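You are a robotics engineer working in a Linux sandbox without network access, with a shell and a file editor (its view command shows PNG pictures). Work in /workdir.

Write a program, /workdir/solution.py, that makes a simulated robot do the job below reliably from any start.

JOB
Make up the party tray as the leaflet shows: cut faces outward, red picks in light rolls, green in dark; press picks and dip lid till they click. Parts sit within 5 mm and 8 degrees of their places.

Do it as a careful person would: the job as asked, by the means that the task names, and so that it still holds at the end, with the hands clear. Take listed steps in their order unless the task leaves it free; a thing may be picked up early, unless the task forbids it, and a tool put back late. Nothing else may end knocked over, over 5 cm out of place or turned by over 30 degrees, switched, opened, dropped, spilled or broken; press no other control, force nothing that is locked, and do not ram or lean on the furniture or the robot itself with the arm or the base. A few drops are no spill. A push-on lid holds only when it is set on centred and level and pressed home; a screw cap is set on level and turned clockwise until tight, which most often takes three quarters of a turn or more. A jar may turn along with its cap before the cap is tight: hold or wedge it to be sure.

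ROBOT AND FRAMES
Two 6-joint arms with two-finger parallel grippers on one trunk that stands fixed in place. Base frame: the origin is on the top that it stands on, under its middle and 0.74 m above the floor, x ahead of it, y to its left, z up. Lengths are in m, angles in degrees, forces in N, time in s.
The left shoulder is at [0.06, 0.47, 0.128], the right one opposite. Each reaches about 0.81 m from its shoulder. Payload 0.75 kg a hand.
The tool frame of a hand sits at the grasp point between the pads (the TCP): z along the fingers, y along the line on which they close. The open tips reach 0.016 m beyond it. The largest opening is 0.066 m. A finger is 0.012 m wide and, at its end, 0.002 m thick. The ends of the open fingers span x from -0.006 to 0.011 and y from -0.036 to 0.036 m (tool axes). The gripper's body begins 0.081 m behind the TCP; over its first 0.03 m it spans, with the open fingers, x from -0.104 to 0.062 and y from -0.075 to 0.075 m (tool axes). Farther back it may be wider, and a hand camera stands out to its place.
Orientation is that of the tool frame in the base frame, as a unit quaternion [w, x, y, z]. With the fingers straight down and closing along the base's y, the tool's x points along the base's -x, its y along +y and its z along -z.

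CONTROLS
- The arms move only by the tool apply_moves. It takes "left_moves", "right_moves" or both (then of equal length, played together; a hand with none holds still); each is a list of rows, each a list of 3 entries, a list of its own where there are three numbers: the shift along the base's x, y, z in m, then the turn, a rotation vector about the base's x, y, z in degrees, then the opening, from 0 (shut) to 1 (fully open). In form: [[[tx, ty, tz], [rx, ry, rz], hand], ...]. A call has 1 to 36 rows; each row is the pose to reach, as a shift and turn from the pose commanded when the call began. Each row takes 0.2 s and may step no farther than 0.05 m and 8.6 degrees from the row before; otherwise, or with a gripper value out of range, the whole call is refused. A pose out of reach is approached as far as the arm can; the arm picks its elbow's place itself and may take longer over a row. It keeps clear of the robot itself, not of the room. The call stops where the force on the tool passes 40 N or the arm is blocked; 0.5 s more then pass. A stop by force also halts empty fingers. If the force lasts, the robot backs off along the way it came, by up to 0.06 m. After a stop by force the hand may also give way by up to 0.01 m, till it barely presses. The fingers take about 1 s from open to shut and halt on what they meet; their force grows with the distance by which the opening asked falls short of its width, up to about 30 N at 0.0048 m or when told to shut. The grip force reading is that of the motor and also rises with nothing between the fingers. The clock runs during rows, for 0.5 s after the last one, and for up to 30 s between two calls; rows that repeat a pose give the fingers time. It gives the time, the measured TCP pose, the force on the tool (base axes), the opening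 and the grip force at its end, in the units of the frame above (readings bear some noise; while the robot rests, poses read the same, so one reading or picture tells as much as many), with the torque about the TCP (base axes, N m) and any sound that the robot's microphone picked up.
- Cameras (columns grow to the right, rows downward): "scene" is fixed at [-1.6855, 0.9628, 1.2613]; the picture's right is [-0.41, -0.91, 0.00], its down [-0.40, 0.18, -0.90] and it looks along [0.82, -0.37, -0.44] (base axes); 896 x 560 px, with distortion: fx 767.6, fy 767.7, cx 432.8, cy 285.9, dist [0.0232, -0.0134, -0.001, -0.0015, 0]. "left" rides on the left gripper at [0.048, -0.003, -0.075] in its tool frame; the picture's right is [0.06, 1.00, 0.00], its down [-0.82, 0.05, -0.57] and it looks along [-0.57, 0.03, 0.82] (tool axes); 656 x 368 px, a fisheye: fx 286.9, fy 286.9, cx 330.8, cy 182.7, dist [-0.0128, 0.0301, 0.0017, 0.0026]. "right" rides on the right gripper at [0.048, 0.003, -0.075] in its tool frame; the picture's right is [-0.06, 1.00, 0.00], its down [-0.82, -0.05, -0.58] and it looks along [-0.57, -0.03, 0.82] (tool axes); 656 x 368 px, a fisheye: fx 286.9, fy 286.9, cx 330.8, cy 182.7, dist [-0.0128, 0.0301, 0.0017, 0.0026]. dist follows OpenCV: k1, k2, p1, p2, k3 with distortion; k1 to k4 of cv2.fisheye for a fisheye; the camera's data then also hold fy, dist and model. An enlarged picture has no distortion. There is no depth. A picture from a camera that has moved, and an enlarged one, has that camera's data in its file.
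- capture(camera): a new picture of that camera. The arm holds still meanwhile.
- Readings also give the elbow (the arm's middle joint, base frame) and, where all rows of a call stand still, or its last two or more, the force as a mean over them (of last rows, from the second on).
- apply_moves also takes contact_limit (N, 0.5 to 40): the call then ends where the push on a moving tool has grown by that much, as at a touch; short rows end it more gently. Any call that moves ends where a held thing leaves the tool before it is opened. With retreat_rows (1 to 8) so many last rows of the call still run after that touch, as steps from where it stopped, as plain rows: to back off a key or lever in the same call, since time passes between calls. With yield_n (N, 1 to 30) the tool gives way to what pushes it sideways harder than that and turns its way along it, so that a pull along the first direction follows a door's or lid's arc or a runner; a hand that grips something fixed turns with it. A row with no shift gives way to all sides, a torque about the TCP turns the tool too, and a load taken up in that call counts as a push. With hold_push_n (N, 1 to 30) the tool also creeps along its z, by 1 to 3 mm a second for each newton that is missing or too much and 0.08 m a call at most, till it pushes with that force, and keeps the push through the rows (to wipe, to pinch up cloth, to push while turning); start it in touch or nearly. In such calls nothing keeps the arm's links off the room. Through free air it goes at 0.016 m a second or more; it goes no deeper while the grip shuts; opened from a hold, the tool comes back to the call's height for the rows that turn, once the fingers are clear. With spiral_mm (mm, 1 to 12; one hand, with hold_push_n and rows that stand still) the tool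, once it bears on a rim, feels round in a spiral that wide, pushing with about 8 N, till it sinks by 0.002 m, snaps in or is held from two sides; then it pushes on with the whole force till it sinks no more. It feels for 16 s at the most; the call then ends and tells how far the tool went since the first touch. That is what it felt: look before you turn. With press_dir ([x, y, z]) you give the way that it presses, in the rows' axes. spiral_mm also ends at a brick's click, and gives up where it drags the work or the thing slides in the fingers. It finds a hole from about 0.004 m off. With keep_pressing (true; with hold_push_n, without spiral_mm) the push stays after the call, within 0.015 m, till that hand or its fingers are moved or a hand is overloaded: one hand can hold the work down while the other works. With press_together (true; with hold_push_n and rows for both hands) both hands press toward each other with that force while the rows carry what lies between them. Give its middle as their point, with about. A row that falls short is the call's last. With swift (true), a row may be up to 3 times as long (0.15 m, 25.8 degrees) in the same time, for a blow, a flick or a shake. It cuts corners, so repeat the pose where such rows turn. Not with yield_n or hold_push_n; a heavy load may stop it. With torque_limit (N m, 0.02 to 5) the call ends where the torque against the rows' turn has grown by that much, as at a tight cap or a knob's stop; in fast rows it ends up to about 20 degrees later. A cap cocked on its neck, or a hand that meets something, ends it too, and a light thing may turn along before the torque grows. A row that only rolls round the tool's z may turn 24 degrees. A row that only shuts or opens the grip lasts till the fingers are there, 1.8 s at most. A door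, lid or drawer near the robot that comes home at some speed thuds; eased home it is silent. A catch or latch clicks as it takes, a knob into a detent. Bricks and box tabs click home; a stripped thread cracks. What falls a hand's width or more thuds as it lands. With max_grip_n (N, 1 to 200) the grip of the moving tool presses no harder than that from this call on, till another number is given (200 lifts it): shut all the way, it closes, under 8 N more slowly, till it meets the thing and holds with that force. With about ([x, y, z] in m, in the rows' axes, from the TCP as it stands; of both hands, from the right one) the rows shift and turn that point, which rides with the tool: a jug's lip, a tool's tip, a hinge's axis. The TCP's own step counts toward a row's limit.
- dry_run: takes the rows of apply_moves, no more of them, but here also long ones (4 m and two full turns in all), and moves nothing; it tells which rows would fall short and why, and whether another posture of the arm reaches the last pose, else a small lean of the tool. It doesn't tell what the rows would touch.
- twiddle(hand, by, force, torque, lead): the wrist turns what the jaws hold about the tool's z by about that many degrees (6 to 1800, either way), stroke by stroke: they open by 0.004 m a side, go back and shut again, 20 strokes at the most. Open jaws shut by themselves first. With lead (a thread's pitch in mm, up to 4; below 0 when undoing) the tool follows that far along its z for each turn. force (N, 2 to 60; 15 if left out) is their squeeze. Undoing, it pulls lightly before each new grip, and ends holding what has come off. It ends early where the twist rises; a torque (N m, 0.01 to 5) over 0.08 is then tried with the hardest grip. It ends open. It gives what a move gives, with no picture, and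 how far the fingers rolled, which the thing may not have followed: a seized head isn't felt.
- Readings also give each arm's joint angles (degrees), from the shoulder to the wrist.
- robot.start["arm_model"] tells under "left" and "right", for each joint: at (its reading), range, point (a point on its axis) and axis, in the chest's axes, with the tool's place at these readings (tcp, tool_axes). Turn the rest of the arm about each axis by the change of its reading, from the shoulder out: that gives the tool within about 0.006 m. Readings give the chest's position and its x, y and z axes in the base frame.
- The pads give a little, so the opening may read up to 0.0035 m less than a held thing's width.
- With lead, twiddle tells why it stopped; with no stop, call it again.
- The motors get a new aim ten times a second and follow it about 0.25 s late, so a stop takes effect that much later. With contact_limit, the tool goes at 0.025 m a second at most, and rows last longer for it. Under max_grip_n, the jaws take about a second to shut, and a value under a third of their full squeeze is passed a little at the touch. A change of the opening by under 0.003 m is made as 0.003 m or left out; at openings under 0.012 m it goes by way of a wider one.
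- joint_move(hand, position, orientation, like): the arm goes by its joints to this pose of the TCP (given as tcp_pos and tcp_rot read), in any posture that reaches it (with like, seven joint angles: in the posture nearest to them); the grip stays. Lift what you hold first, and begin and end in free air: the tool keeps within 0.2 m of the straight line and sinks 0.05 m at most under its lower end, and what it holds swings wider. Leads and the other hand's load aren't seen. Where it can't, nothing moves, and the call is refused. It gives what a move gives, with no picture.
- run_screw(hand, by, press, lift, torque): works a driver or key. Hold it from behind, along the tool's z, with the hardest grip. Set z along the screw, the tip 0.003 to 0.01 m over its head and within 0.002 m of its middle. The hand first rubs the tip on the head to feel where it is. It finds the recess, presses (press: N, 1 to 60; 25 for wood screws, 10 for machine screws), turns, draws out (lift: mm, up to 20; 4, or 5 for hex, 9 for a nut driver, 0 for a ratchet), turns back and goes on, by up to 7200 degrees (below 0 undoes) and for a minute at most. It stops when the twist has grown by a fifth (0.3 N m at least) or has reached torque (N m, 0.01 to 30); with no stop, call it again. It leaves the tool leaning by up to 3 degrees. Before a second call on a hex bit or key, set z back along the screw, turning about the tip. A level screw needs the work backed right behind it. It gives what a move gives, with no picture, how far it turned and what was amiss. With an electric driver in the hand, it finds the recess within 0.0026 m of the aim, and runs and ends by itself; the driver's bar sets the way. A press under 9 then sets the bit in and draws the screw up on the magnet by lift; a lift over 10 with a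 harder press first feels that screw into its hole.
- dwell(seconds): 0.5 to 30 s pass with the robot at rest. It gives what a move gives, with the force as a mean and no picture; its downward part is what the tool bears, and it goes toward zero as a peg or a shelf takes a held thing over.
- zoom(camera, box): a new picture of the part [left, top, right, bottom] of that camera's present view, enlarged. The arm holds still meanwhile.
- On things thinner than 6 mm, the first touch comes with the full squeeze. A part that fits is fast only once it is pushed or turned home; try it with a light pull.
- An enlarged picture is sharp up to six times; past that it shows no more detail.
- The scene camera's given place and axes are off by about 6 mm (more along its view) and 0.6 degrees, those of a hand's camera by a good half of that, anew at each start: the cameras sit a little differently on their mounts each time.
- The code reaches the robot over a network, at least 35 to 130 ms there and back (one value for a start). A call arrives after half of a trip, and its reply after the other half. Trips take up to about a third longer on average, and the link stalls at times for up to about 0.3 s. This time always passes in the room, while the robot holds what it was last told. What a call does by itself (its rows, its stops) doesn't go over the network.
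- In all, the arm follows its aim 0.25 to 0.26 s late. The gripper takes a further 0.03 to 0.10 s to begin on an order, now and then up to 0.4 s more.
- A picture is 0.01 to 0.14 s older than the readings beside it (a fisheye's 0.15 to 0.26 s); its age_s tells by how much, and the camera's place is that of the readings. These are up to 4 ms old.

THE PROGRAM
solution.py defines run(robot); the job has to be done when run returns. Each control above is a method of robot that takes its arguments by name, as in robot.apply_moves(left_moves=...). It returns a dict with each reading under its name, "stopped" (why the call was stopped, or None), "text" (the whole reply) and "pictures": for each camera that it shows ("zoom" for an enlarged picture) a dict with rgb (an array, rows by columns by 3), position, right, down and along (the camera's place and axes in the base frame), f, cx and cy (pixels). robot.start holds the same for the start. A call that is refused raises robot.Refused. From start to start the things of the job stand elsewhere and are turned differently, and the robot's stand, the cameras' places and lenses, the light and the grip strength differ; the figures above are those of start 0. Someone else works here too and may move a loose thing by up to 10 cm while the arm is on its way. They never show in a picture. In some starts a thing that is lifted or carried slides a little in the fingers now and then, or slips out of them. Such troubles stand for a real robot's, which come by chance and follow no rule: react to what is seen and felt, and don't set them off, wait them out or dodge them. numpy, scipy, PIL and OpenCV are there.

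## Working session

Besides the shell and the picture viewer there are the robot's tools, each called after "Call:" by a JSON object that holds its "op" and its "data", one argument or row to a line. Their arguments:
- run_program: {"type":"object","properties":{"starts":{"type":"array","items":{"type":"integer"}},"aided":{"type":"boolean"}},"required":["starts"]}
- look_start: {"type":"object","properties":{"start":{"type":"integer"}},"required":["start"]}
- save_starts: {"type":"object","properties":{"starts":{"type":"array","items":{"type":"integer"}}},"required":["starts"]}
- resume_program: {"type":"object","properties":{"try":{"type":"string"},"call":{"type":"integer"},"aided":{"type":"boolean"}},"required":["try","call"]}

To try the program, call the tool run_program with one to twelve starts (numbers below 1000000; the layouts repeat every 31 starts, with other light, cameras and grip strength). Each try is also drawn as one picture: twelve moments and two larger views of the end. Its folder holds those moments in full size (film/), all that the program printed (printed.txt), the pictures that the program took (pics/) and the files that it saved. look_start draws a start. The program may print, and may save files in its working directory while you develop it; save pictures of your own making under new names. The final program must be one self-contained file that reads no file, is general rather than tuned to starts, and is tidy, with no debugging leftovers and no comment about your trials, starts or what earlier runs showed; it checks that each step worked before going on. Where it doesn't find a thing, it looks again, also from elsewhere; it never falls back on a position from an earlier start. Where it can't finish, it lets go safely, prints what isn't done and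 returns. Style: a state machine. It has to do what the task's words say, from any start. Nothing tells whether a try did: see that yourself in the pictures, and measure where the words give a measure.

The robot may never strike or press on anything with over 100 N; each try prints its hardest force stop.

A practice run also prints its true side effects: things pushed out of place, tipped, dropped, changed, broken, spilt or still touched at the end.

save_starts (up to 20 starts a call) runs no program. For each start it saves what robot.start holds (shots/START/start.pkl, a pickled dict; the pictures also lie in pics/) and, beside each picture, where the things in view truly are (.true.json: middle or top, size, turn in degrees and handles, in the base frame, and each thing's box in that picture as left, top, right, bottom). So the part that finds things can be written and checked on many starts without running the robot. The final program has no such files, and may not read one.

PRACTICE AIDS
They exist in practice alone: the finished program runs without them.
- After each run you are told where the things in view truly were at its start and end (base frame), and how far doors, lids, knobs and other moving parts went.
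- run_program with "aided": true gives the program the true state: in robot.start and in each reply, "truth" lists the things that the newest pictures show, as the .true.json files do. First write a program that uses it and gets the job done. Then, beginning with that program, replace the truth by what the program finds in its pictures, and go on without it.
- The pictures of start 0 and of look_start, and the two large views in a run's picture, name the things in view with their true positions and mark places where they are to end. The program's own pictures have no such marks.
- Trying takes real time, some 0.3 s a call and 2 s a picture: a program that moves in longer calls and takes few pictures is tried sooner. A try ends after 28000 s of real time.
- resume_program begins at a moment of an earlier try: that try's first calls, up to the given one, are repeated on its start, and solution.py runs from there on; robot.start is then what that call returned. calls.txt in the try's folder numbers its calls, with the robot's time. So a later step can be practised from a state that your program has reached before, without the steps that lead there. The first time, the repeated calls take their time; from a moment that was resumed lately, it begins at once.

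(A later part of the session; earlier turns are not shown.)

```bash
cd /workdir && cat src/45_parts.py
```

```text
# ------------------------------------------------------------------- parts

# A way to hold a part: the turn of the fingers about its z in degrees, and in mm the height on the
# part that meets the pads, how far down the fingers that is, the opening before and while it is held.
# Fingers that come at a cant to the part's faces pull it square as they close.
Grip = namedtuple("Grip", "turn height depth opening width cost cant", defaults=[0])


class Part(Thing):
    """A loose thing; its pose has the origin in the middle of its underside, with z up.

    RESTS are the ways in which it can lie, upright first, each with the number of turns on the
    table that look different. SPINS are the turns about its own z that leave it the same.
    SINK is how deep it goes into its place, PROUD how much of that may be left to a press, RISE how
    far it is lifted straight up and LEEWAY how closely it has to be lined up.
    """

    RESTS = ((np.eye(3), 1),)
    SPINS, STANDS = turns(36), True
    SINK, PROUD, RISE, LEEWAY = 0.007, 0.0, 0.025, 0.0014

    def __init__(self, name):
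        super().__init__(name)
        self.corners = np.vstack(self.PIECES)
        self.planes = ConvexHull(self.body).equations

    @property
    def held(self):
        return isinstance(self.base, Arm)

    @property
    def body(self):
        """Corners of the part, without anything that sticks into other things."""
        return self.corners

    def contains(self, points):
        """Whether any of the points lies well inside the part."""
        return (apply(inv(self.pose), points) @ self.planes[:, :3].T + self.planes[:, 3]).max(1).min() < -4 * MM

    def resting(self, rotation, spot):
        """The pose in which the part, turned so, lies on a level floor with its hub over the spot."""
        return frame(rotation, spot - rotation @ self.HUB * [1, 1, 0] - UP * (self.corners @ rotation[2]).min())

    def lifted(self, relief):
        """The pose, raised a little if it seems to reach into what the part lies on."""
        body = apply(self.pose, self.body)
        return shifted(self.pose, UP * np.clip(np.max(relief.under(body) - body[:, 2]), 0, 4 * MM))

    def period(self, rest):
        """The share of a full turn on the table after which the part, lying so, looks the same."""
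        return 0.5 if len(self.SPINS) == 2 and abs(rest[2, 2]) > 0.99 else 1

    @staticmethod
    def release(grip):
        """The opening with which the fingers let go."""
        return min((grip.width + 14) * MM, Arm.OPEN)

    def holds(self, grip):
        """Tool poses in the part's frame for a grip, one for each lean about the line of closing."""
        rotations = rz(grip.turn * DEG) @ rx(grip.cant * DEG) @ downward(0, turns(72))
        return frame(rotations, UP * grip.height * MM - rotations @ [Arm.TIP[0], 0, grip.depth * MM])

    def awkward(self, holds):
        """What each of those holds costs, whatever the pose of the part."""
        return np.zeros(len(holds))

    def guesses(self, spot, relief):
        """Poses with the hub at the spot, for each way to lie and each turn."""
        for rest, count in self.RESTS:
            for turn in turns(count) * self.period(rest):
                yield frame(rz(turn) @ rest, spot - rz(turn) @ rest @ self.HUB)

    def variants(self, pose, relief):
        """The pose itself, and the same tilted a little about the hub to each side."""
        hub = frame(position=self.HUB)
        return [pose, *(pose @ hub @ frame(tilts(11 * DEG, 4)) @ inv(hub))]

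    def spread(self, pose, shift, height, tilt, turn):
        """A spread for a fit; a round part is never turned about its own axis."""
        return [shift, shift, height, tilt, tilt, turn if len(self.SPINS) == 2 else 1e-4]

    def contour(self, pose, picture, count):
        return picture.contour([apply(pose, piece) for piece in self.PIECES], count)

    @staticmethod
    def faces(pose, picture, point, normal):
        """How squarely a face is turned to the camera: 1 head on, 0 edge on."""
        return unit(picture.eye - apply(pose, point)) @ pose[:3, :3] @ normal

    def identify(self, pose, masks):
        """The name of the part of this shape that has the colour seen at that pose."""
        return self.name


class Roll(Part):
    """A sandwich portion: crust along x, cut faces along y, a hole in its top."""

    HEIGHT, HUB = 0.056, UP * 0.028
    SPINS, FORCES, SQUASH = turns(2), (4, 6), 0.0065
    GRIPS = (Grip(0, 38, 8, 66, 44.5, 0), Grip(0, 38, 8, 58, 44.5, 0.8), Grip(90, 29, 8, 66, 50, 1.5),
             Grip(0, 36, 8, 66, 45.5, 6, 11), Grip(0, 36, 8, 66, 45.5, 6, -11))
    RESTS = ((np.eye(3), 6), (ry(np.pi / 2), 12), (rx(np.pi / 2), 12), (rx(np.pi), 6))
    CRUMB = ((25.6, 36), (25, 39.3), (23.1, 43.8), (19.9, 47.5), (15, 50.4), (7.8, 52), (0, 52.4))
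    PIECES = (extruded(((20, 0), (24, 2.2), (26.8, 8), (28.1, 17), (28.1, 33.5), (27.1, 40), (25, 45.3), (21.5, 49.9),
                        (16.2, 53.4), (8.5, 55.5), (0, 56)), 24.5),)

    def spots(self, overhead):
        maps = overhead.patches(lambda picture: ramp(picture.tint(0, 2), 0.22, 0.42), [0.04, 0.095], 0.022)
        return [spot - UP * 0.006 for spot in overhead.peaks(maps, 0.5, 0.025, 10)]

    def identify(self, pose, masks):
        crown = apply(pose, block((-13, -9, 9, 13), (-16, -8, 8, 16), (54.5,)))
        views = {picture: mask for picture, mask in masks.items() if self.faces(pose, picture, UP * self.HEIGHT, UP) > 0.15}
        if not views:
            crown, views = apply(pose, block((-13, -9, 9, 13), (-16, -8, 8, 16), (0,))), masks
        warm, yellow = (self.mean_over(crown, views, lambda picture: picture.tint(more, 2)) for more in (0, 1))
        return None if warm < 0.3 else "light roll" if yellow > 0.57 * warm else "dark roll"

    def hole(self, pose, picture, reach, mask):
        """Edges of the hole, sought round the patch of the crust that stands out most."""
        offsets, scale = np.arange(-11, 11.1, 0.5) * MM, picture.scale(apply(pose, UP * self.HEIGHT))
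        crust = lattice(offsets, offsets, [0.0555]).reshape(len(offsets), -1, 3)
        patch = np.log(picture.read(picture.colour, apply(pose, crust)) + 8)
        odd = cv2.blur(norm(patch - np.median(patch, (0, 1))), (13, 13)) * (norm(crust[..., :2]) < 3 * reach / scale)
        sought = reach > picture.f / 170 and picture.read(mask, apply(pose, crust)).all()
        shift = crust.reshape(-1, 3)[odd.argmax()] * [1, 1, 0] * sought
        ring = self.line(pose @ frame(position=shift), picture, *circle(0.0046, 0.0559, 20))
        rows = picture.edges(picture.grey, *ring, min(reach, 2.5 * MM * scale), 1, 0.015, mask)
        rows[:, :3] -= pose[:3, :3] @ shift
        return rows

    def match(self, pose, picture, reach, mask):
        if self.base is picture.arm:
            squeezed = np.abs(picture.tool[:3, 1] @ pose[:3, :3]) > 0.7
            pose = pose @ frame(np.diag(1 - squeezed * self.SQUASH / np.ptp(self.corners, axis=0)))
        near = min(reach, 4 * MM * picture.scale(pose[:3, 3]))
        image, sign = (picture.warm, -1) if reach > near else (picture.vivid if reach > picture.f / 170 else picture.colour, 0)
        rows = [picture.edges(image, *self.contour(pose, picture, 70), reach, sign, 0.05, mask)]
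        if self.faces(pose, picture, UP * self.HEIGHT, UP) > 0.4:
            rows.append(self.hole(pose, picture, reach, mask))
        for side in (-1, 1):
            if self.faces(pose, picture, [0, side * 0.025, 0.045], [0, side, 0]) > 0.2:
                arc = extruded(self.CRUMB, 24.4)[1::2] * [1, side, 1]
                arc = np.vstack([arc[::2], arc[-3::-2]])
                outward = np.cross(unit(np.diff(arc, axis=0)), [0, 1, 0])
                seen = self.line(pose, picture, (arc[1:] + arc[:-1]) / 2, outward, np.array([0, 1, 0]))
                rows.append(picture.edges(picture.grey, *seen, near, -1, 0.02, mask))
            if self.faces(pose, picture, [side * 0.028, 0, 0.034], [side, 0, 0.1]) > 0.1:
                lettuce = block([side * 28.2], np.linspace(-22, 22, 10), [33.8])
                seen = self.line(pose, picture, lettuce, UP, np.array([1, 0, 0]))
                rows.append(picture.edges(picture.green, *seen, reach, -1, 0.04, mask))
        return np.vstack(rows)


class Cup(Part):
    HEIGHT, HUB = 0.040, UP * 0.022
    GRIPS, FORCES = (Grip(0, 35, 8, 66, 50.2, 0),), (8,)
    RESTS = ((np.eye(3), 1), (ry(81 * DEG), 10), (rx(np.pi), 1))
    PIECES = (turned((20.1, 0), (25.1, 32)), turned((25.9, 32.3), (25.9, 39.5), (25.4, 40)))

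    def spots(self, overhead):
        dip = overhead.patches(lambda picture: ramp(picture.tint(1, 2), 0.8, 1.1), [0.04], 0.016)
        return ([spot - UP * 0.012 for spot in overhead.peaks(dip, 0.2, 0.02, 3)]
                + list(overhead.peaks(overhead.rings([0.027], 0.018, 0.032), 0.04, 0.02, 11)))

    def match(self, pose, picture, reach, mask):
        rows = [picture.edges(picture.colour, *self.contour(pose, picture, 50), reach, 0, 0.03, mask)]
        if self.faces(pose, picture, UP * self.HEIGHT, UP) > 0.2:
            rows.append(picture.edges(picture.blue, *self.line(pose, picture, *circle(0.0235, self.HEIGHT, 50)), reach, 1, 0.05, mask))
        return np.vstack(rows)


class Lid(Part):
    HEIGHT, HUB, PROUD, LEEWAY = 0.010, UP * 0.005, 0.002, 0.001
    GRIPS, FORCES = (Grip(0, 2, 16.5, 66, 56.8, 0), Grip(0, 4, 16.5, 66, 56.8, 0.5)), (10,)
    PIECES = (turned((29, 0), (28.8, 9), (28, 10)),)
    UNDERSIDE = turned((28.5, 0), (22, 6.5))

    def settled(self, spot, relief):
        """The lowest pose at a spot that keeps the lid's underside on top of what lies there."""
        poses = frame(tilts(np.arange(28) * DEG, 36), spot)
        points = apply(poses, self.UNDERSIDE)
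        lifts = (relief.under(points) - points[..., 2]).max(1)
        return shifted(poses[lifts.argmin()], UP * lifts.min())

    def guesses(self, spot, relief):
        """A picture hardly shows how a flat lid is tilted, so that is taken from what it lies on."""
        poses = [self.settled(near, relief) for near in (spot, *(spot + circle(0.004, 0, 6)[0]))]
        return [pose for k, pose in enumerate(poses) if not any(np.allclose(pose[2], other[2], atol=0.002) for other in poses[:k])]

    def variants(self, pose, relief):
        if self.held:
            return super().variants(pose, relief)
        if self.base and norm((pose - self.base.pose)[:2, 3]) < 3 * MM:
            return [frame(self.base.pose[:3, :3], pose[:3, 3])]
        return self.guesses(pose[:3, 3], relief)

    def spread(self, pose, shift, height, tilt, turn):
        return super().spread(pose, shift, min(height, 0.002), min(tilt, 0.015), turn)

    def spots(self, overhead):
        return list(overhead.peaks(overhead.rings([0.006, 0.014, 0.024, 0.036, 0.048, 0.064], 0.025, 0.032), 0.04, 0.025, 12))

    def identify(self, pose, masks):
        top = apply(pose, circle(0.018, self.HEIGHT, 12)[0])
        tone = self.mean_over(top, masks, lambda picture: picture.grey / np.median(picture.grey[picture.clear > 0]))
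        return self.name if tone > 0.7 and self.mean_over(top, masks, lambda picture: picture.tint(0, 2)) < 0.3 else None

    def match(self, pose, picture, reach, mask):
        points, pixels, normals = self.contour(pose, picture, 60)
        skirt = apply(inv(pose), points)[:, 2] < 0.005
        near = min(reach, 2 * MM * picture.scale(pose[:3, 3]))
        top = self.line(pose, picture, *circle(0.0285, 0.0095, 70))
        return np.vstack([picture.edges(picture.colour, *top, reach, 0, 0.012, mask),
                          picture.edges(picture.colour, points[skirt], pixels[skirt], normals[skirt], near, 0, 0.03, mask)])


class Pick(Part):
    HEIGHT, HUB, STANDS = 0.072, UP * 0.0628, False
    SINK, PROUD, RISE = 0.0295, 0.022, 0.04
    GRIPS = (Grip(0, 63, 11, 34, 11.7, 0), Grip(0, 63, 14.5, 26, 11.7, 1.5), Grip(0, 63, 14.5, 19, 11.7, 4),
             Grip(0, 38, 15, 14, 2.5, 8))
    FORCES = (25,)
    RESTS = ((np.eye(3), 1), (ry(85 * DEG), 20), (rx(np.pi), 1))
    PIECES = (turned((3.2, 53), (6.3, 56.7), (6.3, 69), (3.7, 72)), turned((0.5, 0), (1.4, 5), (1.4, 53)))

    @property
    def body(self):
        return self.PIECES[0]

    def awkward(self, holds):
        """The bead hides the point from a camera that looks down the shaft, and blocks a slanting grip on the shaft."""
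        blocked = (apply(holds, Arm.TIP)[:, 2] < 0.05) & (np.abs(holds[:, 2, 2]) > 0.35)
        return np.where(blocked, np.inf, 3 * ramp(-norm(apply(holds, Arm.EYE)[:, :2]), -0.035, -0.015))

    @staticmethod
    def redness(picture):
        """1 on a red bead, -1 on a green one."""
        return ramp(picture.tint(0, 1), 0.6, 0.9) - ramp(picture.tint(1, 0), 0.3, 0.55)

    def spots(self, overhead):
        maps = overhead.patches(lambda picture: np.abs(self.redness(picture)), np.arange(0.007, 0.125, 0.011), 0.005)
        return list(overhead.peaks(maps, 0.3, 0.005, 12))

    def identify(self, pose, masks):
        redness = self.mean_over(apply(pose, block((-2, 2), (-2, 2), (60, 66))), masks, self.redness)
        return None if abs(redness) < 0.4 else "red pick" if redness > 0 else "green pick"

    def guesses(self, spot, relief):
        """A pick stands if its bead is well above what is under it, and has fallen if the bead is near the table."""
        poses = list(super().guesses(spot, relief))
        if spot[2] < 0.055:
            return poses[1:]
        return poses[:1] if spot[2] - relief.under(spot) > 0.03 else poses

    def variants(self, pose, relief):
        return [pose] if self.stuck_in(pose) else super().variants(pose, relief)

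    def stuck_in(self, pose):
        return tilt_of(pose) < 20 * DEG and not self.held

    def spread(self, pose, shift, height, tilt, turn):
        return super().spread(pose, shift, height, min(tilt, 0.01) if self.stuck_in(pose) else tilt, turn)

    def match(self, pose, picture, reach, mask):
        points, pixels, normals = self.contour(pose, picture, 50)
        shown = apply(inv(pose), points)[:, 2] > (0.033 if self.stuck_in(pose) else -1)
        return picture.edges(picture.colour, points[shown], pixels[shown], normals[shown], reach, 0, 0.04, mask)
```

```bash
cd /workdir && cat src/50_arm.py src/55_calibration.py
```

```text
# --------------------------------------------------------------------- arm

class Arm:
    """One arm: poses are true poses, corrected by what the calibration has found."""

    OPEN, TIP, EYE = 0.066, np.array([0.0038, 0.0, 0.0165]), np.array([0.048, 0.0, -0.075])
    NEAR, WIDE = [150, 0, 510, 200], [110, 0, 550, 120]
    TOUCH, STRETCH = 8, -4 * DEG

    def __init__(self, robot, side):
        self.robot, self.side = robot, side
        self.sign = 1 if side == "left" else -1
        self.links = Linkage(robot.start, side)
        self.offset = np.zeros(6)
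        self.slack = np.zeros(6)
        self.opening = 1.0
        self.clicked = self.dropped = False
        self.balance = np.ones(3, np.float32)
        self.read(robot.start)
        self.aim = self.q
        self.mount = inv(self.pose) @ camera_pose(robot.start["pictures"][side])

    @staticmethod
    def shape(width):
        """Points on the fingers, rail, motor mount, camera and wrist, in the tool frame."""
        z = np.r_[16.5, 13, np.arange(8, -82, -8)]
        back, front, thick = (np.interp(z, [-81, -28, -15, 16.5], sizes) for sizes in (
            [-25, -16.5, -12.5, -2], [25, 19, 16, 9.5], [42, 18, 12.5, 2.5]))
        finger = np.vstack([np.c_[back + (front - back) * x, thick * y, z] for x, y in lattice([0, 0.33, 0.67, 1], [0, 1])])
        body = (block(np.linspace(-35, 35, 7), np.linspace(-75, 75, 13), [-81]), block((-35, 0, 35), (-75, -40, 40, 75), [-125]),
                block(np.linspace(-104, -45, 6), np.linspace(-30, 30, 6), [-81]), block([-104], (-30, 0, 30), [-125]),
                block((30, 42, 54, 66), np.linspace(-25, 25, 6), [-66]), block([66], np.linspace(-25, 25, 6), (-83, -100)),
                circle(0.04, -0.16, 8)[0], circle(0.04, -0.2, 8)[0])
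        return np.vstack([finger_points(finger, width, -1), finger_points(finger, width, 1), *body])

    def read(self, reply):
        """Merge the joint and pose readings into fine joint angles, and listen for a click."""
        q = self.links.angles(reply[self.side + "_joint angles"])
        w, x, y, z = reply[self.side + "_tcp_rot"]
        pose = frame(Rotation.from_quat([x, y, z, w]).as_matrix(), reply[self.side + "_tcp_pos"])
        weight = np.repeat([1e4, 1400], 3)
        rows = np.vstack([self.links.jacobian(q) * weight[:, None], 1800 * np.eye(6)])
        error = np.r_[between(self.links.forward(q), pose) * weight, np.zeros(6)]
        self.q = q + np.linalg.lstsq(rows, error, rcond=None)[0]
        self.width = reply[self.side + "_gripper_width"]
        self.force = np.array(reply[self.side + "_force"])
        self.clicked |= bool(re.search(r"heard:.*(snap|click)", reply.get("text", "")))

    def pose_at(self, q):
        return self.links.forward(q + self.offset)

    @property
    def pose(self):
        return self.pose_at(self.q)

    def solve(self, pose):
        """Joint readings that put the tool at a pose, or at each of many."""
        return self.links.inverse(pose) - self.offset

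    def spare(self, pose):
        """How far the joints stay from their limits at a pose; below 0 it is out of reach."""
        q = self.solve(pose)
        return np.minimum(q - Linkage.LOW, Linkage.HIGH - q).min(-1)

    def station(self, x, y, z, yaw, lean):
        """A pose that is given for the left arm and mirrored for the right."""
        return frame(downward(self.sign * yaw * DEG, lean * DEG), [x, self.sign * y, z])

    def moves(self, aims):
        """The rows that play a list of motor aims; their turns may go on past half a turn."""
        origin = self.links.forward(self.aim)
        steps = [between(origin, self.links.forward(aim)) for aim in aims]
        for before, step in zip(steps, steps[1:]):
            if norm(step[3:] - before[3:]) > np.pi:
                step[3:] -= 2 * np.pi * unit(step[3:])
        return {self.side + "_moves": [[step[:3].tolist(), (step[3:] / DEG).tolist(), self.opening] for step in steps]}

    def allows(self, pose):
        """Whether the robot, which keeps clear of its own body, would let the tool come down to a pose."""
        aims = [*np.linspace(self.q, self.solve(backed(pose, 0.05)), 24), self.solve(shifted(pose, -UP * 0.004))]
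        with suppress(self.robot.Refused):
            return not re.search(rf"\b{len(aims)} \(.*would meet", self.robot.dry_run(**self.moves(aims))["text"])
        return True

    def send(self, aims, **options):
        """Play a list of motor aims, one a row."""
        try:
            reply = self.robot.apply_moves(**self.moves(aims), **options)
        except self.robot.Refused as refusal:
            raise Trouble(f"the {self.side} arm refused a move: {refusal}") from refusal
        self.read(reply)
        self.aim = aims[-1]
        self.dropped |= "left the tool" in reply["text"]
        if reply["stopped"] or "out of reach" in reply["text"]:
            self.aim = self.q + self.links.sag_and_stick(self.q)[0]
            raise Stopped(f"the {self.side} arm stopped: {reply['stopped'] or 'out of reach'}")

    def follow(self, path):
        """Run through joint positions, one a row, leading each motor by its sag and friction.

        The aim of a joint that stays goes to the middle of its dead band, where it does not slip.
        A share of what the joints end up off is taken for a lasting error of the aim.
        """
        aims, last = [], self.q
        for q in path:
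            sag, stick = self.links.sag_and_stick(q)
            self.slack = np.where(np.abs(q - last) > 0.002 * DEG, np.clip(self.slack + 40 * (q - last), -stick, stick), self.slack / 2)
            aims.append(q + sag + self.slack)
            last = q
        self.send(aims + aims[-1:])
        self.aim = self.aim + 0.3 * (self.q - last)

    def rows_between(self, a, b, speed):
        """How many rows it takes to swing from one joint position to another at that speed."""
        poses = self.links.forward(np.linspace(a, b, 9))
        steps = np.array([between(before, after) for before, after in zip(poses, poses[1:])])
        return 8 * max(norm(steps[:, :3]).max() / (0.2 * speed), norm(steps[:, 3:]).max() / (6 * DEG))

    def swing(self, goal, speed=0.16):
        """Go to joint positions along a straight line in joint space, easing in and out."""
        for left in range(int(np.ceil(self.rows_between(self.q, goal, speed) / 24 - 0.002)), 0, -1):
            start, end = self.q, self.q + (goal - self.q) / left
            count = int(np.ceil(self.rows_between(start, end, speed))) + 4
            pace = np.minimum(1, np.minimum(np.arange(1, count + 1), np.arange(count, 0, -1)) / 3)
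            self.follow([start + (end - start) * t for t in np.cumsum(pace) / pace.sum()])

    def line(self, goal, speed=0.05):
        """Move the tool in a straight line."""
        start = self.pose
        step = between(start, goal)
        count = int(np.clip(np.ceil(max(norm(step[:3]) / (0.2 * speed), norm(step[3:]) / (4 * DEG))), 2, 33))
        poses = np.array([nudged(start, step * t) for t in np.r_[np.arange(1, count) / count, 1 - 0.3 / count, 1]])
        if self.spare(poses).min() < min(self.STRETCH, self.spare(start)) - 2 * DEG:
            raise Trouble(f"the {self.side} arm cannot reach along its line")
        self.follow(self.solve(poses))

    def retreat(self, distance):
        """Draw back along the fingers by that much, or by as much of it as is in reach."""
        poses = backed(self.pose, np.linspace(distance, 0, 9)[:, None])
        self.line(poses[np.argmax(self.spare(poses) > self.STRETCH)])

    def trim(self, goal, point, within, height, tries=5):
        """Bring a point of the tool onto its goal, moving the sticky big joints only if need be."""
        for attempt in range(tries + 1):
            pose = self.pose
            error = np.r_[apply(goal, point) - apply(pose, point), between(pose, goal)[3:]]
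            there = norm(error[:2]) < within and abs(error[2]) < height and norm(error[3:]) < 1.2 * DEG
            if there or attempt == tries or self.force[2] > self.TOUCH:
                return error
            weight = 1 / np.array([within / 2, within / 2, height, 0.7 * DEG, 0.7 * DEG, 0.7 * DEG])
            jacobian = self.links.jacobian(self.q, point) * weight[:, None]
            free = np.ones(6, bool)
            for _ in range(2):
                step = np.zeros(6)
                rows = np.vstack([jacobian[:, free], np.diag(np.array([0.6, 1.0, 1.0, 0.3, 0.3, 0.3])[free]) / DEG])
                step[free] = np.linalg.lstsq(rows, np.r_[error * weight, np.zeros(free.sum())], rcond=None)[0]
                free = np.abs(step) > np.array([0.06, 0.08, 0.12, 0.04, 0.04, 0.2]) * DEG
            self.follow([self.q + step * t for t in (0.3, 0.6, 0.85, 1)])

    def land(self, goal):
        """Come down lightly onto a pose at which something is met; gives the height that is left."""
        self.line(shifted(goal, -UP * MM), 0.025)
        gap = self.pose[2, 3] - goal[2, 3]
        if gap > MM and self.force[2] < self.TOUCH and not self.clicked:
            self.line(shifted(self.pose, -UP * min(gap + MM, 3 * MM)), 0.025)
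        return self.pose[2, 3] - goal[2, 3]

    def press(self, point):
        """Push that point of the tool down, harder step by step until it clicks, and ease off again."""
        rest = self.aim
        per_newton = -self.links.jacobian(self.q, point)[2] / Linkage.STIFFNESS
        height = self.pose[2, 3]
        with suppress(Stopped):
            for force in range(5, 40, 4):
                if self.clicked or norm(self.force) > 36 or height - self.pose[2, 3] > 0.024:
                    break
                self.send(np.linspace(self.aim, rest + per_newton * force, 4)[[1, 2, 3, 3, 3]])
            self.send(np.linspace(self.aim, rest, 5)[1:])

    def open(self, width):
        if abs(width / self.OPEN - self.opening) > 0.01:
            self.opening = min(width / self.OPEN, 1.0)
            self.send([self.aim] * 3)

    def close(self, force):
        """Shut the fingers; they halt on what they meet and hold it with that force."""
        self.opening, self.dropped = 0.0, False
        self.send([self.aim] * 4, max_grip_n=force)

    def wait(self):
        """Stand still for as long as fingers that have lost their load take to shut."""
        self.send([self.aim] * 10)

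    def photograph(self, box=NEAR):
        """An enlarged picture of part of the hand camera's view, once the picture has caught up."""
        time.sleep(0.25)
        data = self.robot.zoom(camera=self.side, box=box)["pictures"]["zoom"]
        return Picture(self, data["rgb"], data["f"], (data["cx"], data["cy"]))


# ------------------------------------------------------------- calibration

def seat_camera(arm, pictures):
    """Find where the camera sits from the outline of the open fingers; True if they were seen."""
    picture = Picture(arm, np.max([picture.rgb for picture in pictures], 0), pictures[0].f, pictures[0].centre)
    everywhere = np.ones(picture.rgb.shape[:2], np.uint8)
    outline = ((-15.4, 3.85, -25), (-1.5, 0, 16.5), (9.2, 0, 16.5), (9.2, -0.45, 16.5), (16.1, 12.25, -15))

    def match(pose, picture, reach):
        rows = []
        for side in (-1, 1):
            corners = apply(pose, finger_points(outline, picture.width, side))
            for k, outward in ((0, [-0.3, -side, 0]), (1, [0, -side, 0.5]), (3, [1, 0, 1])):
                along = corners[k + 1] - corners[k]
                points = corners[k] + along * np.linspace(0.12, 0.88, 12)[:, None]
                pixels, normals = picture.normals(points, unit(along), pose[:3, :3] @ outward)
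                rows.append(picture.edges(picture.grey, points, pixels, normals, reach, 1, 0.1, everywhere))
        return np.vstack(rows)

    fit = Fit(match, picture.tool, [picture], (40, 25, 12, 6, 3, 2), [0.01] * 3 + [1e-5] * 3, 0.5)
    if fit.share > 0.55:
        arm.mount = inv(fit.pose) @ picture.camera
    return fit.share > 0.55


def colour_balance(pictures):
    """Gains that make the grey table top grey."""
    top = lattice(np.linspace(0.1, 0.5, 30), np.linspace(-0.55, 0.55, 60), [0])
    seen = np.vstack([picture.read(picture.rgb, top) * picture.read(picture.clear, top)[:, None] for picture in pictures])
    seen = np.float32(seen[seen.min(1) > 50])
    return np.median(seen.mean(1, keepdims=True) / seen, 0)


def fit_joints(sightings, mounts):
    """Fit joint offsets and camera mounts so that all sightings show one platter, flat on the table.

    A sighting is a picture and the platter's pose in its camera's frame. Each arm's mount is given
    with how far it may be off. Gives the platter's pose and how far each sighting lies from it.
    """
    def unpack(x):
        for (arm, (mount, _)), part in zip(mounts.items(), x[3:].reshape(-1, 12)):
            arm.offset = part[:6].copy()
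            arm.mount = frame(rot(part[9:]), Arm.TIP + part[6:9]) @ shifted(mount, -Arm.TIP)
        return frame(rz(x[2]), [x[0], x[1], 0])

    def misses(x):
        pose = unpack(x)
        return np.array([between(pose, picture.arm.pose_at(picture.q) @ picture.arm.mount @ seen) for picture, seen in sightings])

    noise = np.array([np.repeat([0.5 * MM, 0.15 * DEG], 3) * max(1, norm(seen[:3, 3]) / 0.3) ** 2 for _, seen in sightings])
    joints = np.array([1.5, 0.6, 0.8, 3, 3, 4]) * DEG
    spread = np.concatenate([[1, 1, 1]] + [np.r_[joints, np.repeat([doubt, 0.008], 3)] for _, doubt in mounts.values()])
    x = np.r_[0.37, np.zeros(len(spread) - 1)]
    for loss in ("linear", "cauchy"):
        x = least_squares(lambda x: np.r_[(misses(x) / noise).ravel(), x / spread] / 2, x, loss=loss, x_scale=np.minimum(spread, 0.05)).x
    return unpack(x), norm(misses(x)[:, :3])


def calibrate(platter, pictures):
    """Calibrate both arms from their pictures of the platter and place the pictures; gives its pose."""
    mounts = {}
    for arm in {picture.arm.side: picture.arm for picture in pictures}.values():
        own = [picture for picture in pictures if picture.arm is arm]
        doubt = 0.0004 if seat_camera(arm, own) else 0.004
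        for picture in own:
            picture.register()
        mounts[arm], arm.balance = (arm.mount, doubt), colour_balance(own)
    ahead = frame(position=[0.37, 0, 0])
    views = [picture for picture in pictures if picture.read(picture.clear, apply(ahead, platter.CREST[0])).mean() > 0.5]
    fits = [platter.find({view: view.clear}, ahead, [0.05] * 3 + [0.1, 0.1, 0.2]) for view in views]
    for least in (1, 2, 3):
        sightings = [(view, inv(view.camera) @ fit.pose) for view, fit in zip(views, fits) if fit.share > 0.55]
        if any(sum(view.arm is arm for view, _ in sightings) < least for arm in mounts):
            raise Trouble("the platter is not seen well enough to calibrate the arms")
        pose, misses = fit_joints(sightings, mounts)
        for picture in pictures:
            picture.register()
        fits = [max((platter.fit(pose, {view: view.clear}, (reach, 6, 4, 3, 2, 1.5), [0.01] * 3 + [0.04] * 3, 0.4)
                     for reach in (4, 10)), key=lambda fit: fit.count) for view in views]
    if np.median(misses) > 3 * MM:
        raise Trouble("the pictures of the platter do not agree")
    return pose
```

```bash
cd /workdir && cat src/60_table.py src/70_planner.py
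```

```text
# --------------------------------------------------------------- the table

class Place:
    """Where a part belongs: on the platter, or on the part that fills another place."""

    def __init__(self, name, under, local):
        self.name, self.under, self.local = name, under, local
        self.clear()

    def clear(self):
        self.part, self.checked, self.clicked, self.presses = None, False, False, 0

    @property
    def base(self):
        return self.under.part if isinstance(self.under, Place) else self.under

    @property
    def pose(self):
        return self.base.pose @ self.local

    @property
    def done(self):
        return self.part is not None and (self.clicked or not self.part.PROUD)

    def is_filled_by(self, part):
        """Whether the part sits here, or would with a press; one that passed a close check has more leeway."""
        if part.name != self.name or self.base is None or part.held:
            return False
        seen, leeway = inv(self.pose) @ part.pose, 1.5 if self.checked else 1
        off = apply(seen, part.HUB) - part.HUB
        turn = heading(np.abs(seen[:3, 0])) if len(part.SPINS) == 2 else 0
        return (norm(off[:2]) < 4.5 * MM * leeway and off[2] < 3 * MM * leeway + part.PROUD
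                and max(tilt_of(seen), turn) < 6.5 * DEG * (2 if self.clicked else leeway))


class Table:
    """What is known of the things on the table; a thing that has not been found has no pose."""

    ROBOT = (turned((55, 0), (55, 900)), *(piece + [0.05, y, 0] for y in (-0.47, 0.47) for piece in (
        turned((115, 0), (115, 25)), turned((80, 0), (80, 200)))))

    def __init__(self):
        self.platter = Platter("platter")
        self.rack, self.board, self.leaflet = RackBoard("board with the picks"), Board("board"), Leaflet("leaflet")
        self.parts = [Cup("dip cup"), Lid("dip lid")] + [kind(name) for kind, name in (
            (Roll, "light roll"), (Roll, "dark roll"), (Pick, "red pick"), (Pick, "green pick")) for _ in range(3)]
        self.places = self.leaflet_steps()
        self.mirages = []

    def leaflet_steps(self):
        """All places in the order of the leaflet; the far pocket takes a dark roll."""
        ring = Place("dip cup", self.platter, frame(position=UP * Platter.FLOOR))
        pocket = frame(rz(np.pi / 2), [Platter.POCKET, 0, Platter.FLOOR])
        light, dark = ([Place(name, self.platter, frame(rz(turn + first)) @ pocket) for turn in turns(3)]
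                       for name, first in (("light roll", np.pi), ("dark roll", 0)))
        picks = [Place(name, roll, frame(position=UP * (Roll.HEIGHT - Pick.SINK)))
                 for name, rolls in (("red pick", light), ("green pick", dark)) for roll in rolls]
        return [ring, Place("dip lid", ring, frame(position=UP * (Cup.HEIGHT - Lid.SINK))), *light, *dark, *picks]

    @property
    def found(self):
        return [part for part in self.parts if part.local is not None]

    @property
    def load(self):
        """The part that is in a hand, if any."""
        return next((part for part in self.parts if part.held), None)

    def forget(self, part):
        for other in self.parts:
            if part in (other, other.base):
                other.base = other.local = None

    def assign(self):
        """Note which part fills which place."""
        for place in self.places:
            place.part = next((part for part in self.found if place.is_filled_by(part)), None)
            if place.part:
                place.part.attach(place.base)

    def relief(self, without=None):
        """The heights of all things, but for one part and what is stuck in it."""
        things = [thing for thing in (self.platter, self.rack, self.board, self.leaflet) if thing.local is not None]
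        things += [part for part in self.found if without is None or without not in (part, part.base)]
        return Relief([*self.ROBOT, *(solid for thing in things for solid in thing.solids())])

    def mask(self, picture, thing=None):
        """What the picture may show of a thing: all but the fingers and the parts in front of it."""
        hidden = np.zeros_like(picture.clear)
        for part in self.found:
            pose = picture.tool @ part.local if part.base is picture.arm else part.pose
            behind = isinstance(thing, Part) and part.base is not thing and (
                norm(apply(pose, part.HUB) - picture.eye) > norm(thing.centre - picture.eye))
            if part is not thing and not behind and picture.depth(apply(pose, part.HUB)) > 0.04:
                for piece in part.PIECES:
                    hidden |= picture.outline(apply(pose, piece))
        return picture.clear & (cv2.dilate(hidden, np.ones((7, 7))) == 0)

    def masks(self, pictures, thing=None):
        return {picture: self.mask(picture, thing) for picture in pictures}

    # From afar

    @staticmethod
    def best_views(pictures, spot, count=4):
        """The pictures that show most of what lies round a spot."""
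        ring = spot + circle(0.025, 0, 8)[0]
        worth = {picture: picture.read(picture.clear, ring).mean() ** 2 / norm(spot - picture.eye) for picture in pictures}
        return [picture for picture in sorted(worth, key=worth.get)[::-1][:count] if worth[picture] > 0.8]

    def find_fixtures(self, pictures):
        masks, step = self.masks(pictures), 0.008
        places = lattice(np.arange(0.26, 0.45, step), np.arange(0.18, 0.46, step), np.arange(-15, 16, 3) * DEG)
        sides = sorted((places, places * [1, -1, 1]), key=lambda side: self.rack.wood(masks, side))
        self.board.locate(masks, sides[0])
        self.rack.locate(masks, sides[1])
        self.leaflet.locate(masks, lattice(np.arange(0.5, 0.64, step), np.arange(-0.16, 0.16, step), np.arange(-9, 10, 3) * DEG))

    def find_platter(self, pictures):
        masks = self.masks(self.best_views(pictures, self.platter.centre, 5))
        fit = self.platter.find(masks, self.platter.level, [0.02, 0.02, 0.002, 0.002, 0.002, 0.2])
        if fit.share < 0.4:
            raise Trouble("the platter is not seen")
        self.platter.pose = fit.pose

    def merit(self, part, fit):
        """The share of a fit, raised if it is upright, lowered if it has few edges or a close look belied it."""
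        belied = sum(kind is type(part) and norm(apply(pose, part.HUB) - apply(fit.pose, part.HUB)) < 0.01 and
                     pose[2, :3] @ fit.pose[2, :3] > 0.8 for kind, pose in self.mirages)
        return fit.share * ramp(fit.count, -400, 200) + 0.12 * (tilt_of(fit.pose) < 30 * DEG) - 0.2 * belied

    def polish(self, part, pictures, guesses):
        """The best fit of a part from guesses near it; it gets the part's name if it is good."""
        part.pose = guesses[0]
        masks = self.masks(self.best_views(pictures, part.centre), part)
        fits = [part.fit(guess, masks, (6, 4, 3, 2.5, 2), part.spread(guess, 0.005, 0.004, 0.1, 0.15), 0.8) for guess in guesses]
        fit = max(fits, key=lambda fit: self.merit(part, fit))
        fit.name = part.identify(fit.pose, masks) if fit.share > 0.55 and fit.count > 70 else None
        return fit

    def explain(self, part, spot, pictures, relief, again=True):
        """The pose in which a missing part best explains what is seen at a spot."""
        guesses = list(part.guesses(spot, relief))
        part.pose = guesses[0]
        masks = self.masks(self.best_views(pictures, spot, 3), part)
        fits = [part.fit(guess, masks, (20, 14, 9, 6, 4), part.spread(guess, 0.012, 0.007, 0.3, 0.4), 1.0) for guess in guesses]
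        fits.sort(key=lambda fit: -fit.share)
        upright = [fit for fit in fits[3:] if tilt_of(fit.pose) < 30 * DEG]
        fits = [self.polish(part, pictures, [fit.pose for fit in fits[:3] + upright[:2]])]
        if fits[0].share > 0.45:
            fits = [self.polish(part, pictures, part.variants(fits[0].pose, relief))]
            if again and self.merit(part, fits[0]) < 0.9:
                fits.append(self.explain(part, apply(fits[0].pose, part.HUB), pictures, relief, False))
        part.pose = None
        return max(fits, key=lambda fit: self.merit(part, fit))

    def is_possible(self, part, pose):
        """Whether a part at that pose rests on something and is not inside another part."""
        corners, points = apply(pose, part.corners), apply(pose, np.vstack([part.body, part.HUB]))
        gap = np.min(corners[:, 2] - self.relief(part).under(corners, 0.016))
        return gap < 0.009 and not any(other.contains(points) for other in self.found if other is not part)

    def identify(self, missing, spots, pictures):
        """Give poses to those of the missing parts that are seen at the spots."""
        sample, relief = missing[0], self.relief()
        fits = [self.explain(sample, spot, pictures, relief) for spot in spots]
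        for fit in sorted(fits, key=lambda fit: -self.merit(sample, fit)):
            part = next((part for part in missing if part.name == fit.name and part.local is None), None)
            if part and self.is_possible(part, fit.pose):
                part.pose = fit.pose
        return [part for part in missing if part.local is None]

    def search(self, kind, pictures):
        """Look for the missing parts of that kind: picks in the rack, then anywhere while some turn up."""
        missing = [part for part in self.parts if isinstance(part, kind) and part.local is None]
        if missing and kind is Pick:
            holes = apply(self.rack.pose, RackBoard.HOLES + Pick.HUB)
            free = [hole for hole in holes if all(norm(hole - part.centre) > 0.015 for part in self.found)]
            missing = self.identify(missing, free, pictures)
        while missing:
            spots = missing[0].spots(Overhead(self.masks(pictures), self.relief()))
            spots += [apply(place.pose, kind.HUB) for place in self.places
                      if kind.PROUD and place.base and any(place.name == part.name for part in missing)]
            before, missing = missing, self.identify(missing, spots, pictures)
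            if missing == before:
                return

    def is_covered(self, part):
        """Whether another part lies on top of this one and hides it."""
        overs = [other.centre - part.centre for other in self.found if not isinstance(other, Pick)]
        return any(norm(over[:2]) < 0.03 and over[2] > 0.01 for over in overs)

    def confirm(self, parts, pictures):
        """Fit those parts anew, upper ones first, and forget each that is in view but not where it was.

        A part that is still seen in its place keeps the finer pose from its close check.
        """
        parts = [part for part in self.found if part in parts and not part.held]
        for part in sorted(parts, key=lambda part: (isinstance(part, Pick), -part.centre[2])):
            if part.local is None or self.is_covered(part):
                continue
            before = part.pose
            fit = self.polish(part, pictures, part.variants(before, self.relief(part)))
            if fit.name == part.name:
                part.pose = fit.pose
                if any(place.checked and place.part is part and place.is_filled_by(part) for place in self.places):
                    part.pose = before
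            elif fit.share < 0.7 or fit.count > 70:
                self.forget(part)

    def rack_picks(self):
        """A pick that stands in the rack is placed better by its hole than by its own edges."""
        for part, hole in product(self.found, apply(self.rack.pose, RackBoard.HOLES)):
            if isinstance(part, Pick) and part.stuck_in(part.pose) and norm((part.centre - hole)[:2]) < 0.012:
                part.pose = frame(position=hole)

    # From close by

    def sight(self, part, pictures, shift, height, tilt, turn):
        """Fit a part that is in plain view, allowing for those errors; a loose one that is not seen is forgotten."""
        masks, range_ = self.masks(pictures, part), norm(part.centre - pictures[-1].eye)
        reaches = [reach for reach in (24, 16, 10, 6, 4, 2.5, 2) if reach < max(800 * shift / range_, 5)]

        def fitted(guesses):
            return [part.fit(guess, masks, reaches, part.spread(guess, shift, height, tilt, turn), 0.9) for guess in guesses]

        fits = fitted(part.variants(part.pose, self.relief(part)) if tilt > 0.05 else [part.pose])
        if part.held:
            fits += fitted(shifted(part.pose, -UP * np.arange(0.003, 4 * height, 0.004)[:, None]))
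        if max(fit.share for fit in fits) < 0.75:
            fits += fitted(shifted(part.pose, lattice((-shift, shift), (-shift, shift), (-2 * height, 0, 2 * height))))
        fit = max(fits, key=lambda fit: fit.share + 0.07 * (fit is fits[0]))
        if fit.share < 0.5:
            if not part.held:
                self.mirages.append((type(part), part.pose))
                self.forget(part)
            raise Trouble(f"the {part.name} is not seen where it should be")
        part.pose = fit.pose

    def sight_seated(self, place, picture):
        """Fit the part in a place of the platter, knowing that it stands flat."""
        seen = inv(place.pose) @ place.part.pose
        place.part.pose = place.pose @ frame(rz(heading(seen[:3, 0])), apply(seen, place.part.HUB) * [1, 1, 0])
        self.sight(place.part, [picture], 0.002, 0.0008, 0.008, 0.04)

    def sight_platter(self, picture):
        """Fit the platter from several guesses, as one wall is easily taken for its neighbour."""
        masks, spread = self.masks([picture]), [0.002] * 3 + [0.004, 0.004, 0.02]
        fit = self.platter.fit(self.platter.level, masks, (5, 3, 2), spread, 0.7)
        for size in (1.5 * MM, 3 * MM):
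            guesses = shifted(self.platter.level, lattice(*[(-size, 0, size)] * 3)[::2]) if fit.share < 0.93 else ()
            fit = max([fit] + [self.platter.fit(guess, masks, (3, 2, 1.5), spread, 0.7) for guess in guesses], key=lambda fit: fit.share)
        if fit.share < 0.5:
            raise Trouble("the platter is not seen where it was")
        self.platter.pose = fit.pose


# ---------------------------------------------------------------- planning

# One carry: the tool's pose in the part's frame, and the place or else the pose that the part goes to.
Move = namedtuple("Move", "cost arm part grip hold place rest")


class Planner:
    """Chooses grips, goals and routes that keep the joints in range and the hand clear of things."""

    BACK, FLIGHT, DETOUR = 0.05, 0.085, 100
    TIGHT = np.array([np.inf, 6, 3, 1.5, 0.7, 0.2, 0, 0])
    CRAMPED = np.array([1000, 100, 40, 20, 8, 3, 1, 0])

    def __init__(self, table, arms):
        self.table, self.arms = table, arms
        self.barred = []

    @contextmanager
    def trying(self, tool):
        """A tool pose that leads to trouble is not chosen again."""
        try:
            yield
        except Trouble:
            self.barred.append(tool)
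            raise

    def rate(self, arm, relief, tools, opening, rise, stretch=0.0):
        """What it costs to work at each tool pose, coming along the fingers or from that far above."""
        cost = np.full(tools.shape[:-2], np.inf)
        able = tools[..., 2, 2] < -0.55
        for tool in self.barred:
            alike = (tools[..., :3, :3] * tool[:3, :3]).sum((-1, -2)) > 1 + 2 * np.cos(7 * DEG)
            able &= ~alike | (norm(tools[..., :3, 3] - tool[:3, 3]) > 0.01)
        tools = tools[able]
        poses = np.stack([tools, backed(tools, self.BACK / 2), backed(tools, self.BACK), shifted(tools, UP * rise)], 1)
        spare, shape = arm.spare(poses).min(1), arm.shape(opening)
        room = np.zeros(len(tools), int)
        room[spare > stretch] = relief.room(apply(poses[spare > stretch, :3], shape), ramp(-shape[:, 2], -0.013, 0.03)).min(1)
        lean = np.pi - tilt_of(tools)
        cost[able] = self.TIGHT[room] + 3 * ramp(-spare, -12 * DEG, 0) ** 2 + (lean / (40 * DEG)) ** 2
        return cost

    def ways(self, arm, relief, part, pose, letting_go):
        """The cost of holding a part at a pose for each grip, spin and lean, and the holds themselves."""
        spins = frame(rz(part.SPINS + (heading(pose[2]) if len(part.SPINS) > 2 else 0)))
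        holds = np.array([spins[:, None] @ part.holds(grip._replace(cant=0) if letting_go else grip) for grip in part.GRIPS])
        costs = [self.rate(arm, relief, pose @ hold, part.release(grip) if letting_go else grip.opening * MM, part.RISE)
                 + (grip.cost + part.awkward(hold[0])) / 2 for grip, hold in zip(part.GRIPS, holds)]
        return np.array(costs), holds

    def carries(self, part, pose, goals, relief):
        """The cheapest carry by each arm from a pose to each goal, which is a place or a pose."""
        moves = []
        for arm in self.arms:
            take, holds = self.ways(arm, relief, part, pose, False)
            for goal in goals if np.isfinite(take).any() else ():
                place, rest = (goal, None) if isinstance(goal, Place) else (None, goal)
                total = take + self.ways(arm, relief, part, goal.pose if place else rest, True)[0].min(1, keepdims=True)
                best = np.unravel_index(total.argmin(), total.shape)
                if np.isfinite(total[best]):
                    moves.append(Move(total[best], arm, part, part.GRIPS[best[0]], holds[best], place, rest))
        return sorted(moves, key=lambda move: move.cost)

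    def rests(self, part, relief, rests):
        """Poses on level, free spots where a part can be put down to be gripped anew."""
        spots = lattice(np.arange(0.13, 0.42, 0.02), np.arange(-0.44, 0.45, 0.02), [0])
        spots[:, 2] = relief.under(spots)
        around = relief.under(spots[:, None] + circle(0.03, 0, 16)[0], 0.024) - spots[:, None, 2]
        near = relief.under(spots[:, None] + circle(0.04, 0, 16)[0]) - spots[:, None, 2]
        spots = list(spots[(spots[:, 2] < 0.011) & (around.max(1) < MM) & (near.min(1) > -MM)])
        chosen = []
        for spot in sorted(spots, key=lambda spot: norm(spot - [0.15, 0, 0])):
            if len(chosen) < 5 and all(norm(spot - other) > 0.08 for other in chosen):
                chosen.append(spot)
        return [part.resting(rz(turn) @ rest, spot) for spot in chosen for rest, count in rests
                for turn in turns(count) * part.period(rest)]

    def regrips(self, part, places, relief):
        """First halves of the ways to bring a part to one of the places with a stop in between.

        A part that has fallen over may also take a detour: to a stop that only leaves it more upright or in the open.
        """
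        pose, firsts, moves = part.lifted(relief), {}, []
        fallen = tilt_of(pose) > 45 * DEG
        for move in self.carries(part, pose, self.rests(part, relief, part.RESTS[not part.STANDS:3 if fallen else 1]), relief):
            firsts.setdefault(move.rest.tobytes(), move)
        for first in firsts.values():
            onward = [second.cost for second in self.carries(part, first.rest, places, relief)]
            onward += [self.DETOUR + 10 * tilt_of(first.rest)] * int(fallen)
            moves += [first._replace(cost=first.cost + 2.5 + cost) for cost in onward[:1]]
        return moves

    def best_move(self, places):
        """The cheapest way to go on with those places, which all take the same kind of part."""
        seated = [place.part for place in self.table.places if place not in places]
        reliefs = {part: self.table.relief(part) for part in self.table.found if part.name == places[0].name and part not in seated}
        moves = [move for part, relief in reliefs.items() for move in self.carries(part, part.lifted(relief), places, relief)]
        if min((move.cost for move in moves), default=np.inf) > 3.2:
            moves += [move for part, relief in reliefs.items() for move in self.regrips(part, places, relief)]
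        if not moves:
            raise Trouble(f"no {places[0].name} is found that can be gripped and put in its place")
        return min(moves, key=lambda move: move.cost)

    def goal(self, move, poses):
        """Of those poses and their spins, the one that suits the part as it sits in the hand, or None.

        The part is tilted a little if the hand cannot get there otherwise.
        """
        part, relief = move.part, self.table.relief(move.part)
        for leans in (np.eye(3)[None], tilts(2 * DEG, 8), tilts(4 * DEG, 8)):
            goals = (np.array(poses)[:, None, None] @ frame(leans)[:, None] @ frame(rz(part.SPINS))).reshape(-1, 4, 4)
            cost = self.rate(move.arm, relief, goals @ inv(part.local), part.release(move.grip), part.RISE, Arm.STRETCH / 2)
            if np.isfinite(cost).any():
                return goals[cost.argmin()]
        return None

    def press(self, part):
        """The arm and the pose with which shut fingertips best press on top of a part."""
        tools = part.pose @ frame(rz(turns(24)))[:, None] @ part.holds(Grip(0, part.HEIGHT / MM, Arm.TIP[2] / MM, 0, 0, 0))
        relief = self.table.relief(part)
        costs = np.array([self.rate(arm, relief, tools, 0, 0.01) for arm in self.arms]) + 10 * (1 + tools[..., 2, 2])
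        if not np.isfinite(costs).any():
            raise Trouble(f"the {part.name} is out of reach of a press")
        best = np.unravel_index(costs.argmin(), costs.shape)
        return self.arms[best[0]], tools[best[1:]]

    def side_view(self, arm, part):
        """The hand's pose swung round a part, so that its camera sees the part from another side."""
        centre, swings = frame(position=part.centre), np.arange(-90, 91, 15) * DEG
        tools = centre @ frame(rz(swings)) @ inv(centre) @ shifted(arm.pose, UP * 0.01)
        return tools[np.argmin(self.rate(arm, self.table.relief(), tools, arm.width, 0) - 3 * np.abs(swings))]

    @staticmethod
    def raised(arm, pose, heights):
        """For each height that can be reached, the pose lifted by it and drawn in no more than need be."""
        inward = unit((arm.links.shoulder - pose[:3, 3]) * [1, 1, 0])
        for height in heights:
            poses = shifted(pose, UP * height + np.arange(0, 0.13, 0.015)[:, None] * inward)
            yield from poses[arm.spare(poses) > Arm.STRETCH / 2][:1]

    def route(self, arm, goal):
        """Joint positions that lead to a pose, well above everything while the hand travels."""
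        load = next((part for part in self.table.parts if part.base is arm), None)
        relief = self.table.relief(load)
        points = np.vstack([arm.shape(arm.width)] + ([apply(load.local, load.corners)] if load else []))

        def strain(a, b):
            path = apply(arm.pose_at(np.linspace(a, b, 2 + int(arm.rows_between(a, b, 0.06)))), points)
            low = ramp(-path[1:, :, 2].min(1), -self.FLIGHT, 0.02 - self.FLIGHT)
            steps = np.diff(path, axis=0)
            travel = np.maximum(norm(steps[..., :2]) - 0.25 * np.abs(steps[..., 2]), 0).max(1)
            return np.sum(0.5 + self.CRAMPED[relief.room(path[1:])] + 2000 * low * travel)

        start, end = arm.q, arm.solve(goal)
        outs, ins = ([q] + [arm.solve(pose) for pose in self.raised(arm, arm.pose_at(q), (0.03, 0.06, 0.1, 0.15))] for q in (start, end))
        leaving = [0] + [2 + strain(start, q) for q in outs[1:]]
        arriving = [0] + [2 + strain(q, end) for q in ins[1:]]
        cost, out, in_ = min((leaving[a] + strain(outs[a], ins[b]) + arriving[b], a, b) for a, b in product(range(len(outs)), range(len(ins))))
        if cost > 4 * self.CRAMPED[0]:
            raise Trouble(f"the {arm.side} arm finds no free way")
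        return outs[out:out + 1] * (out > 0) + ins[in_:in_ + 1] * (in_ > 0) + [end]
```

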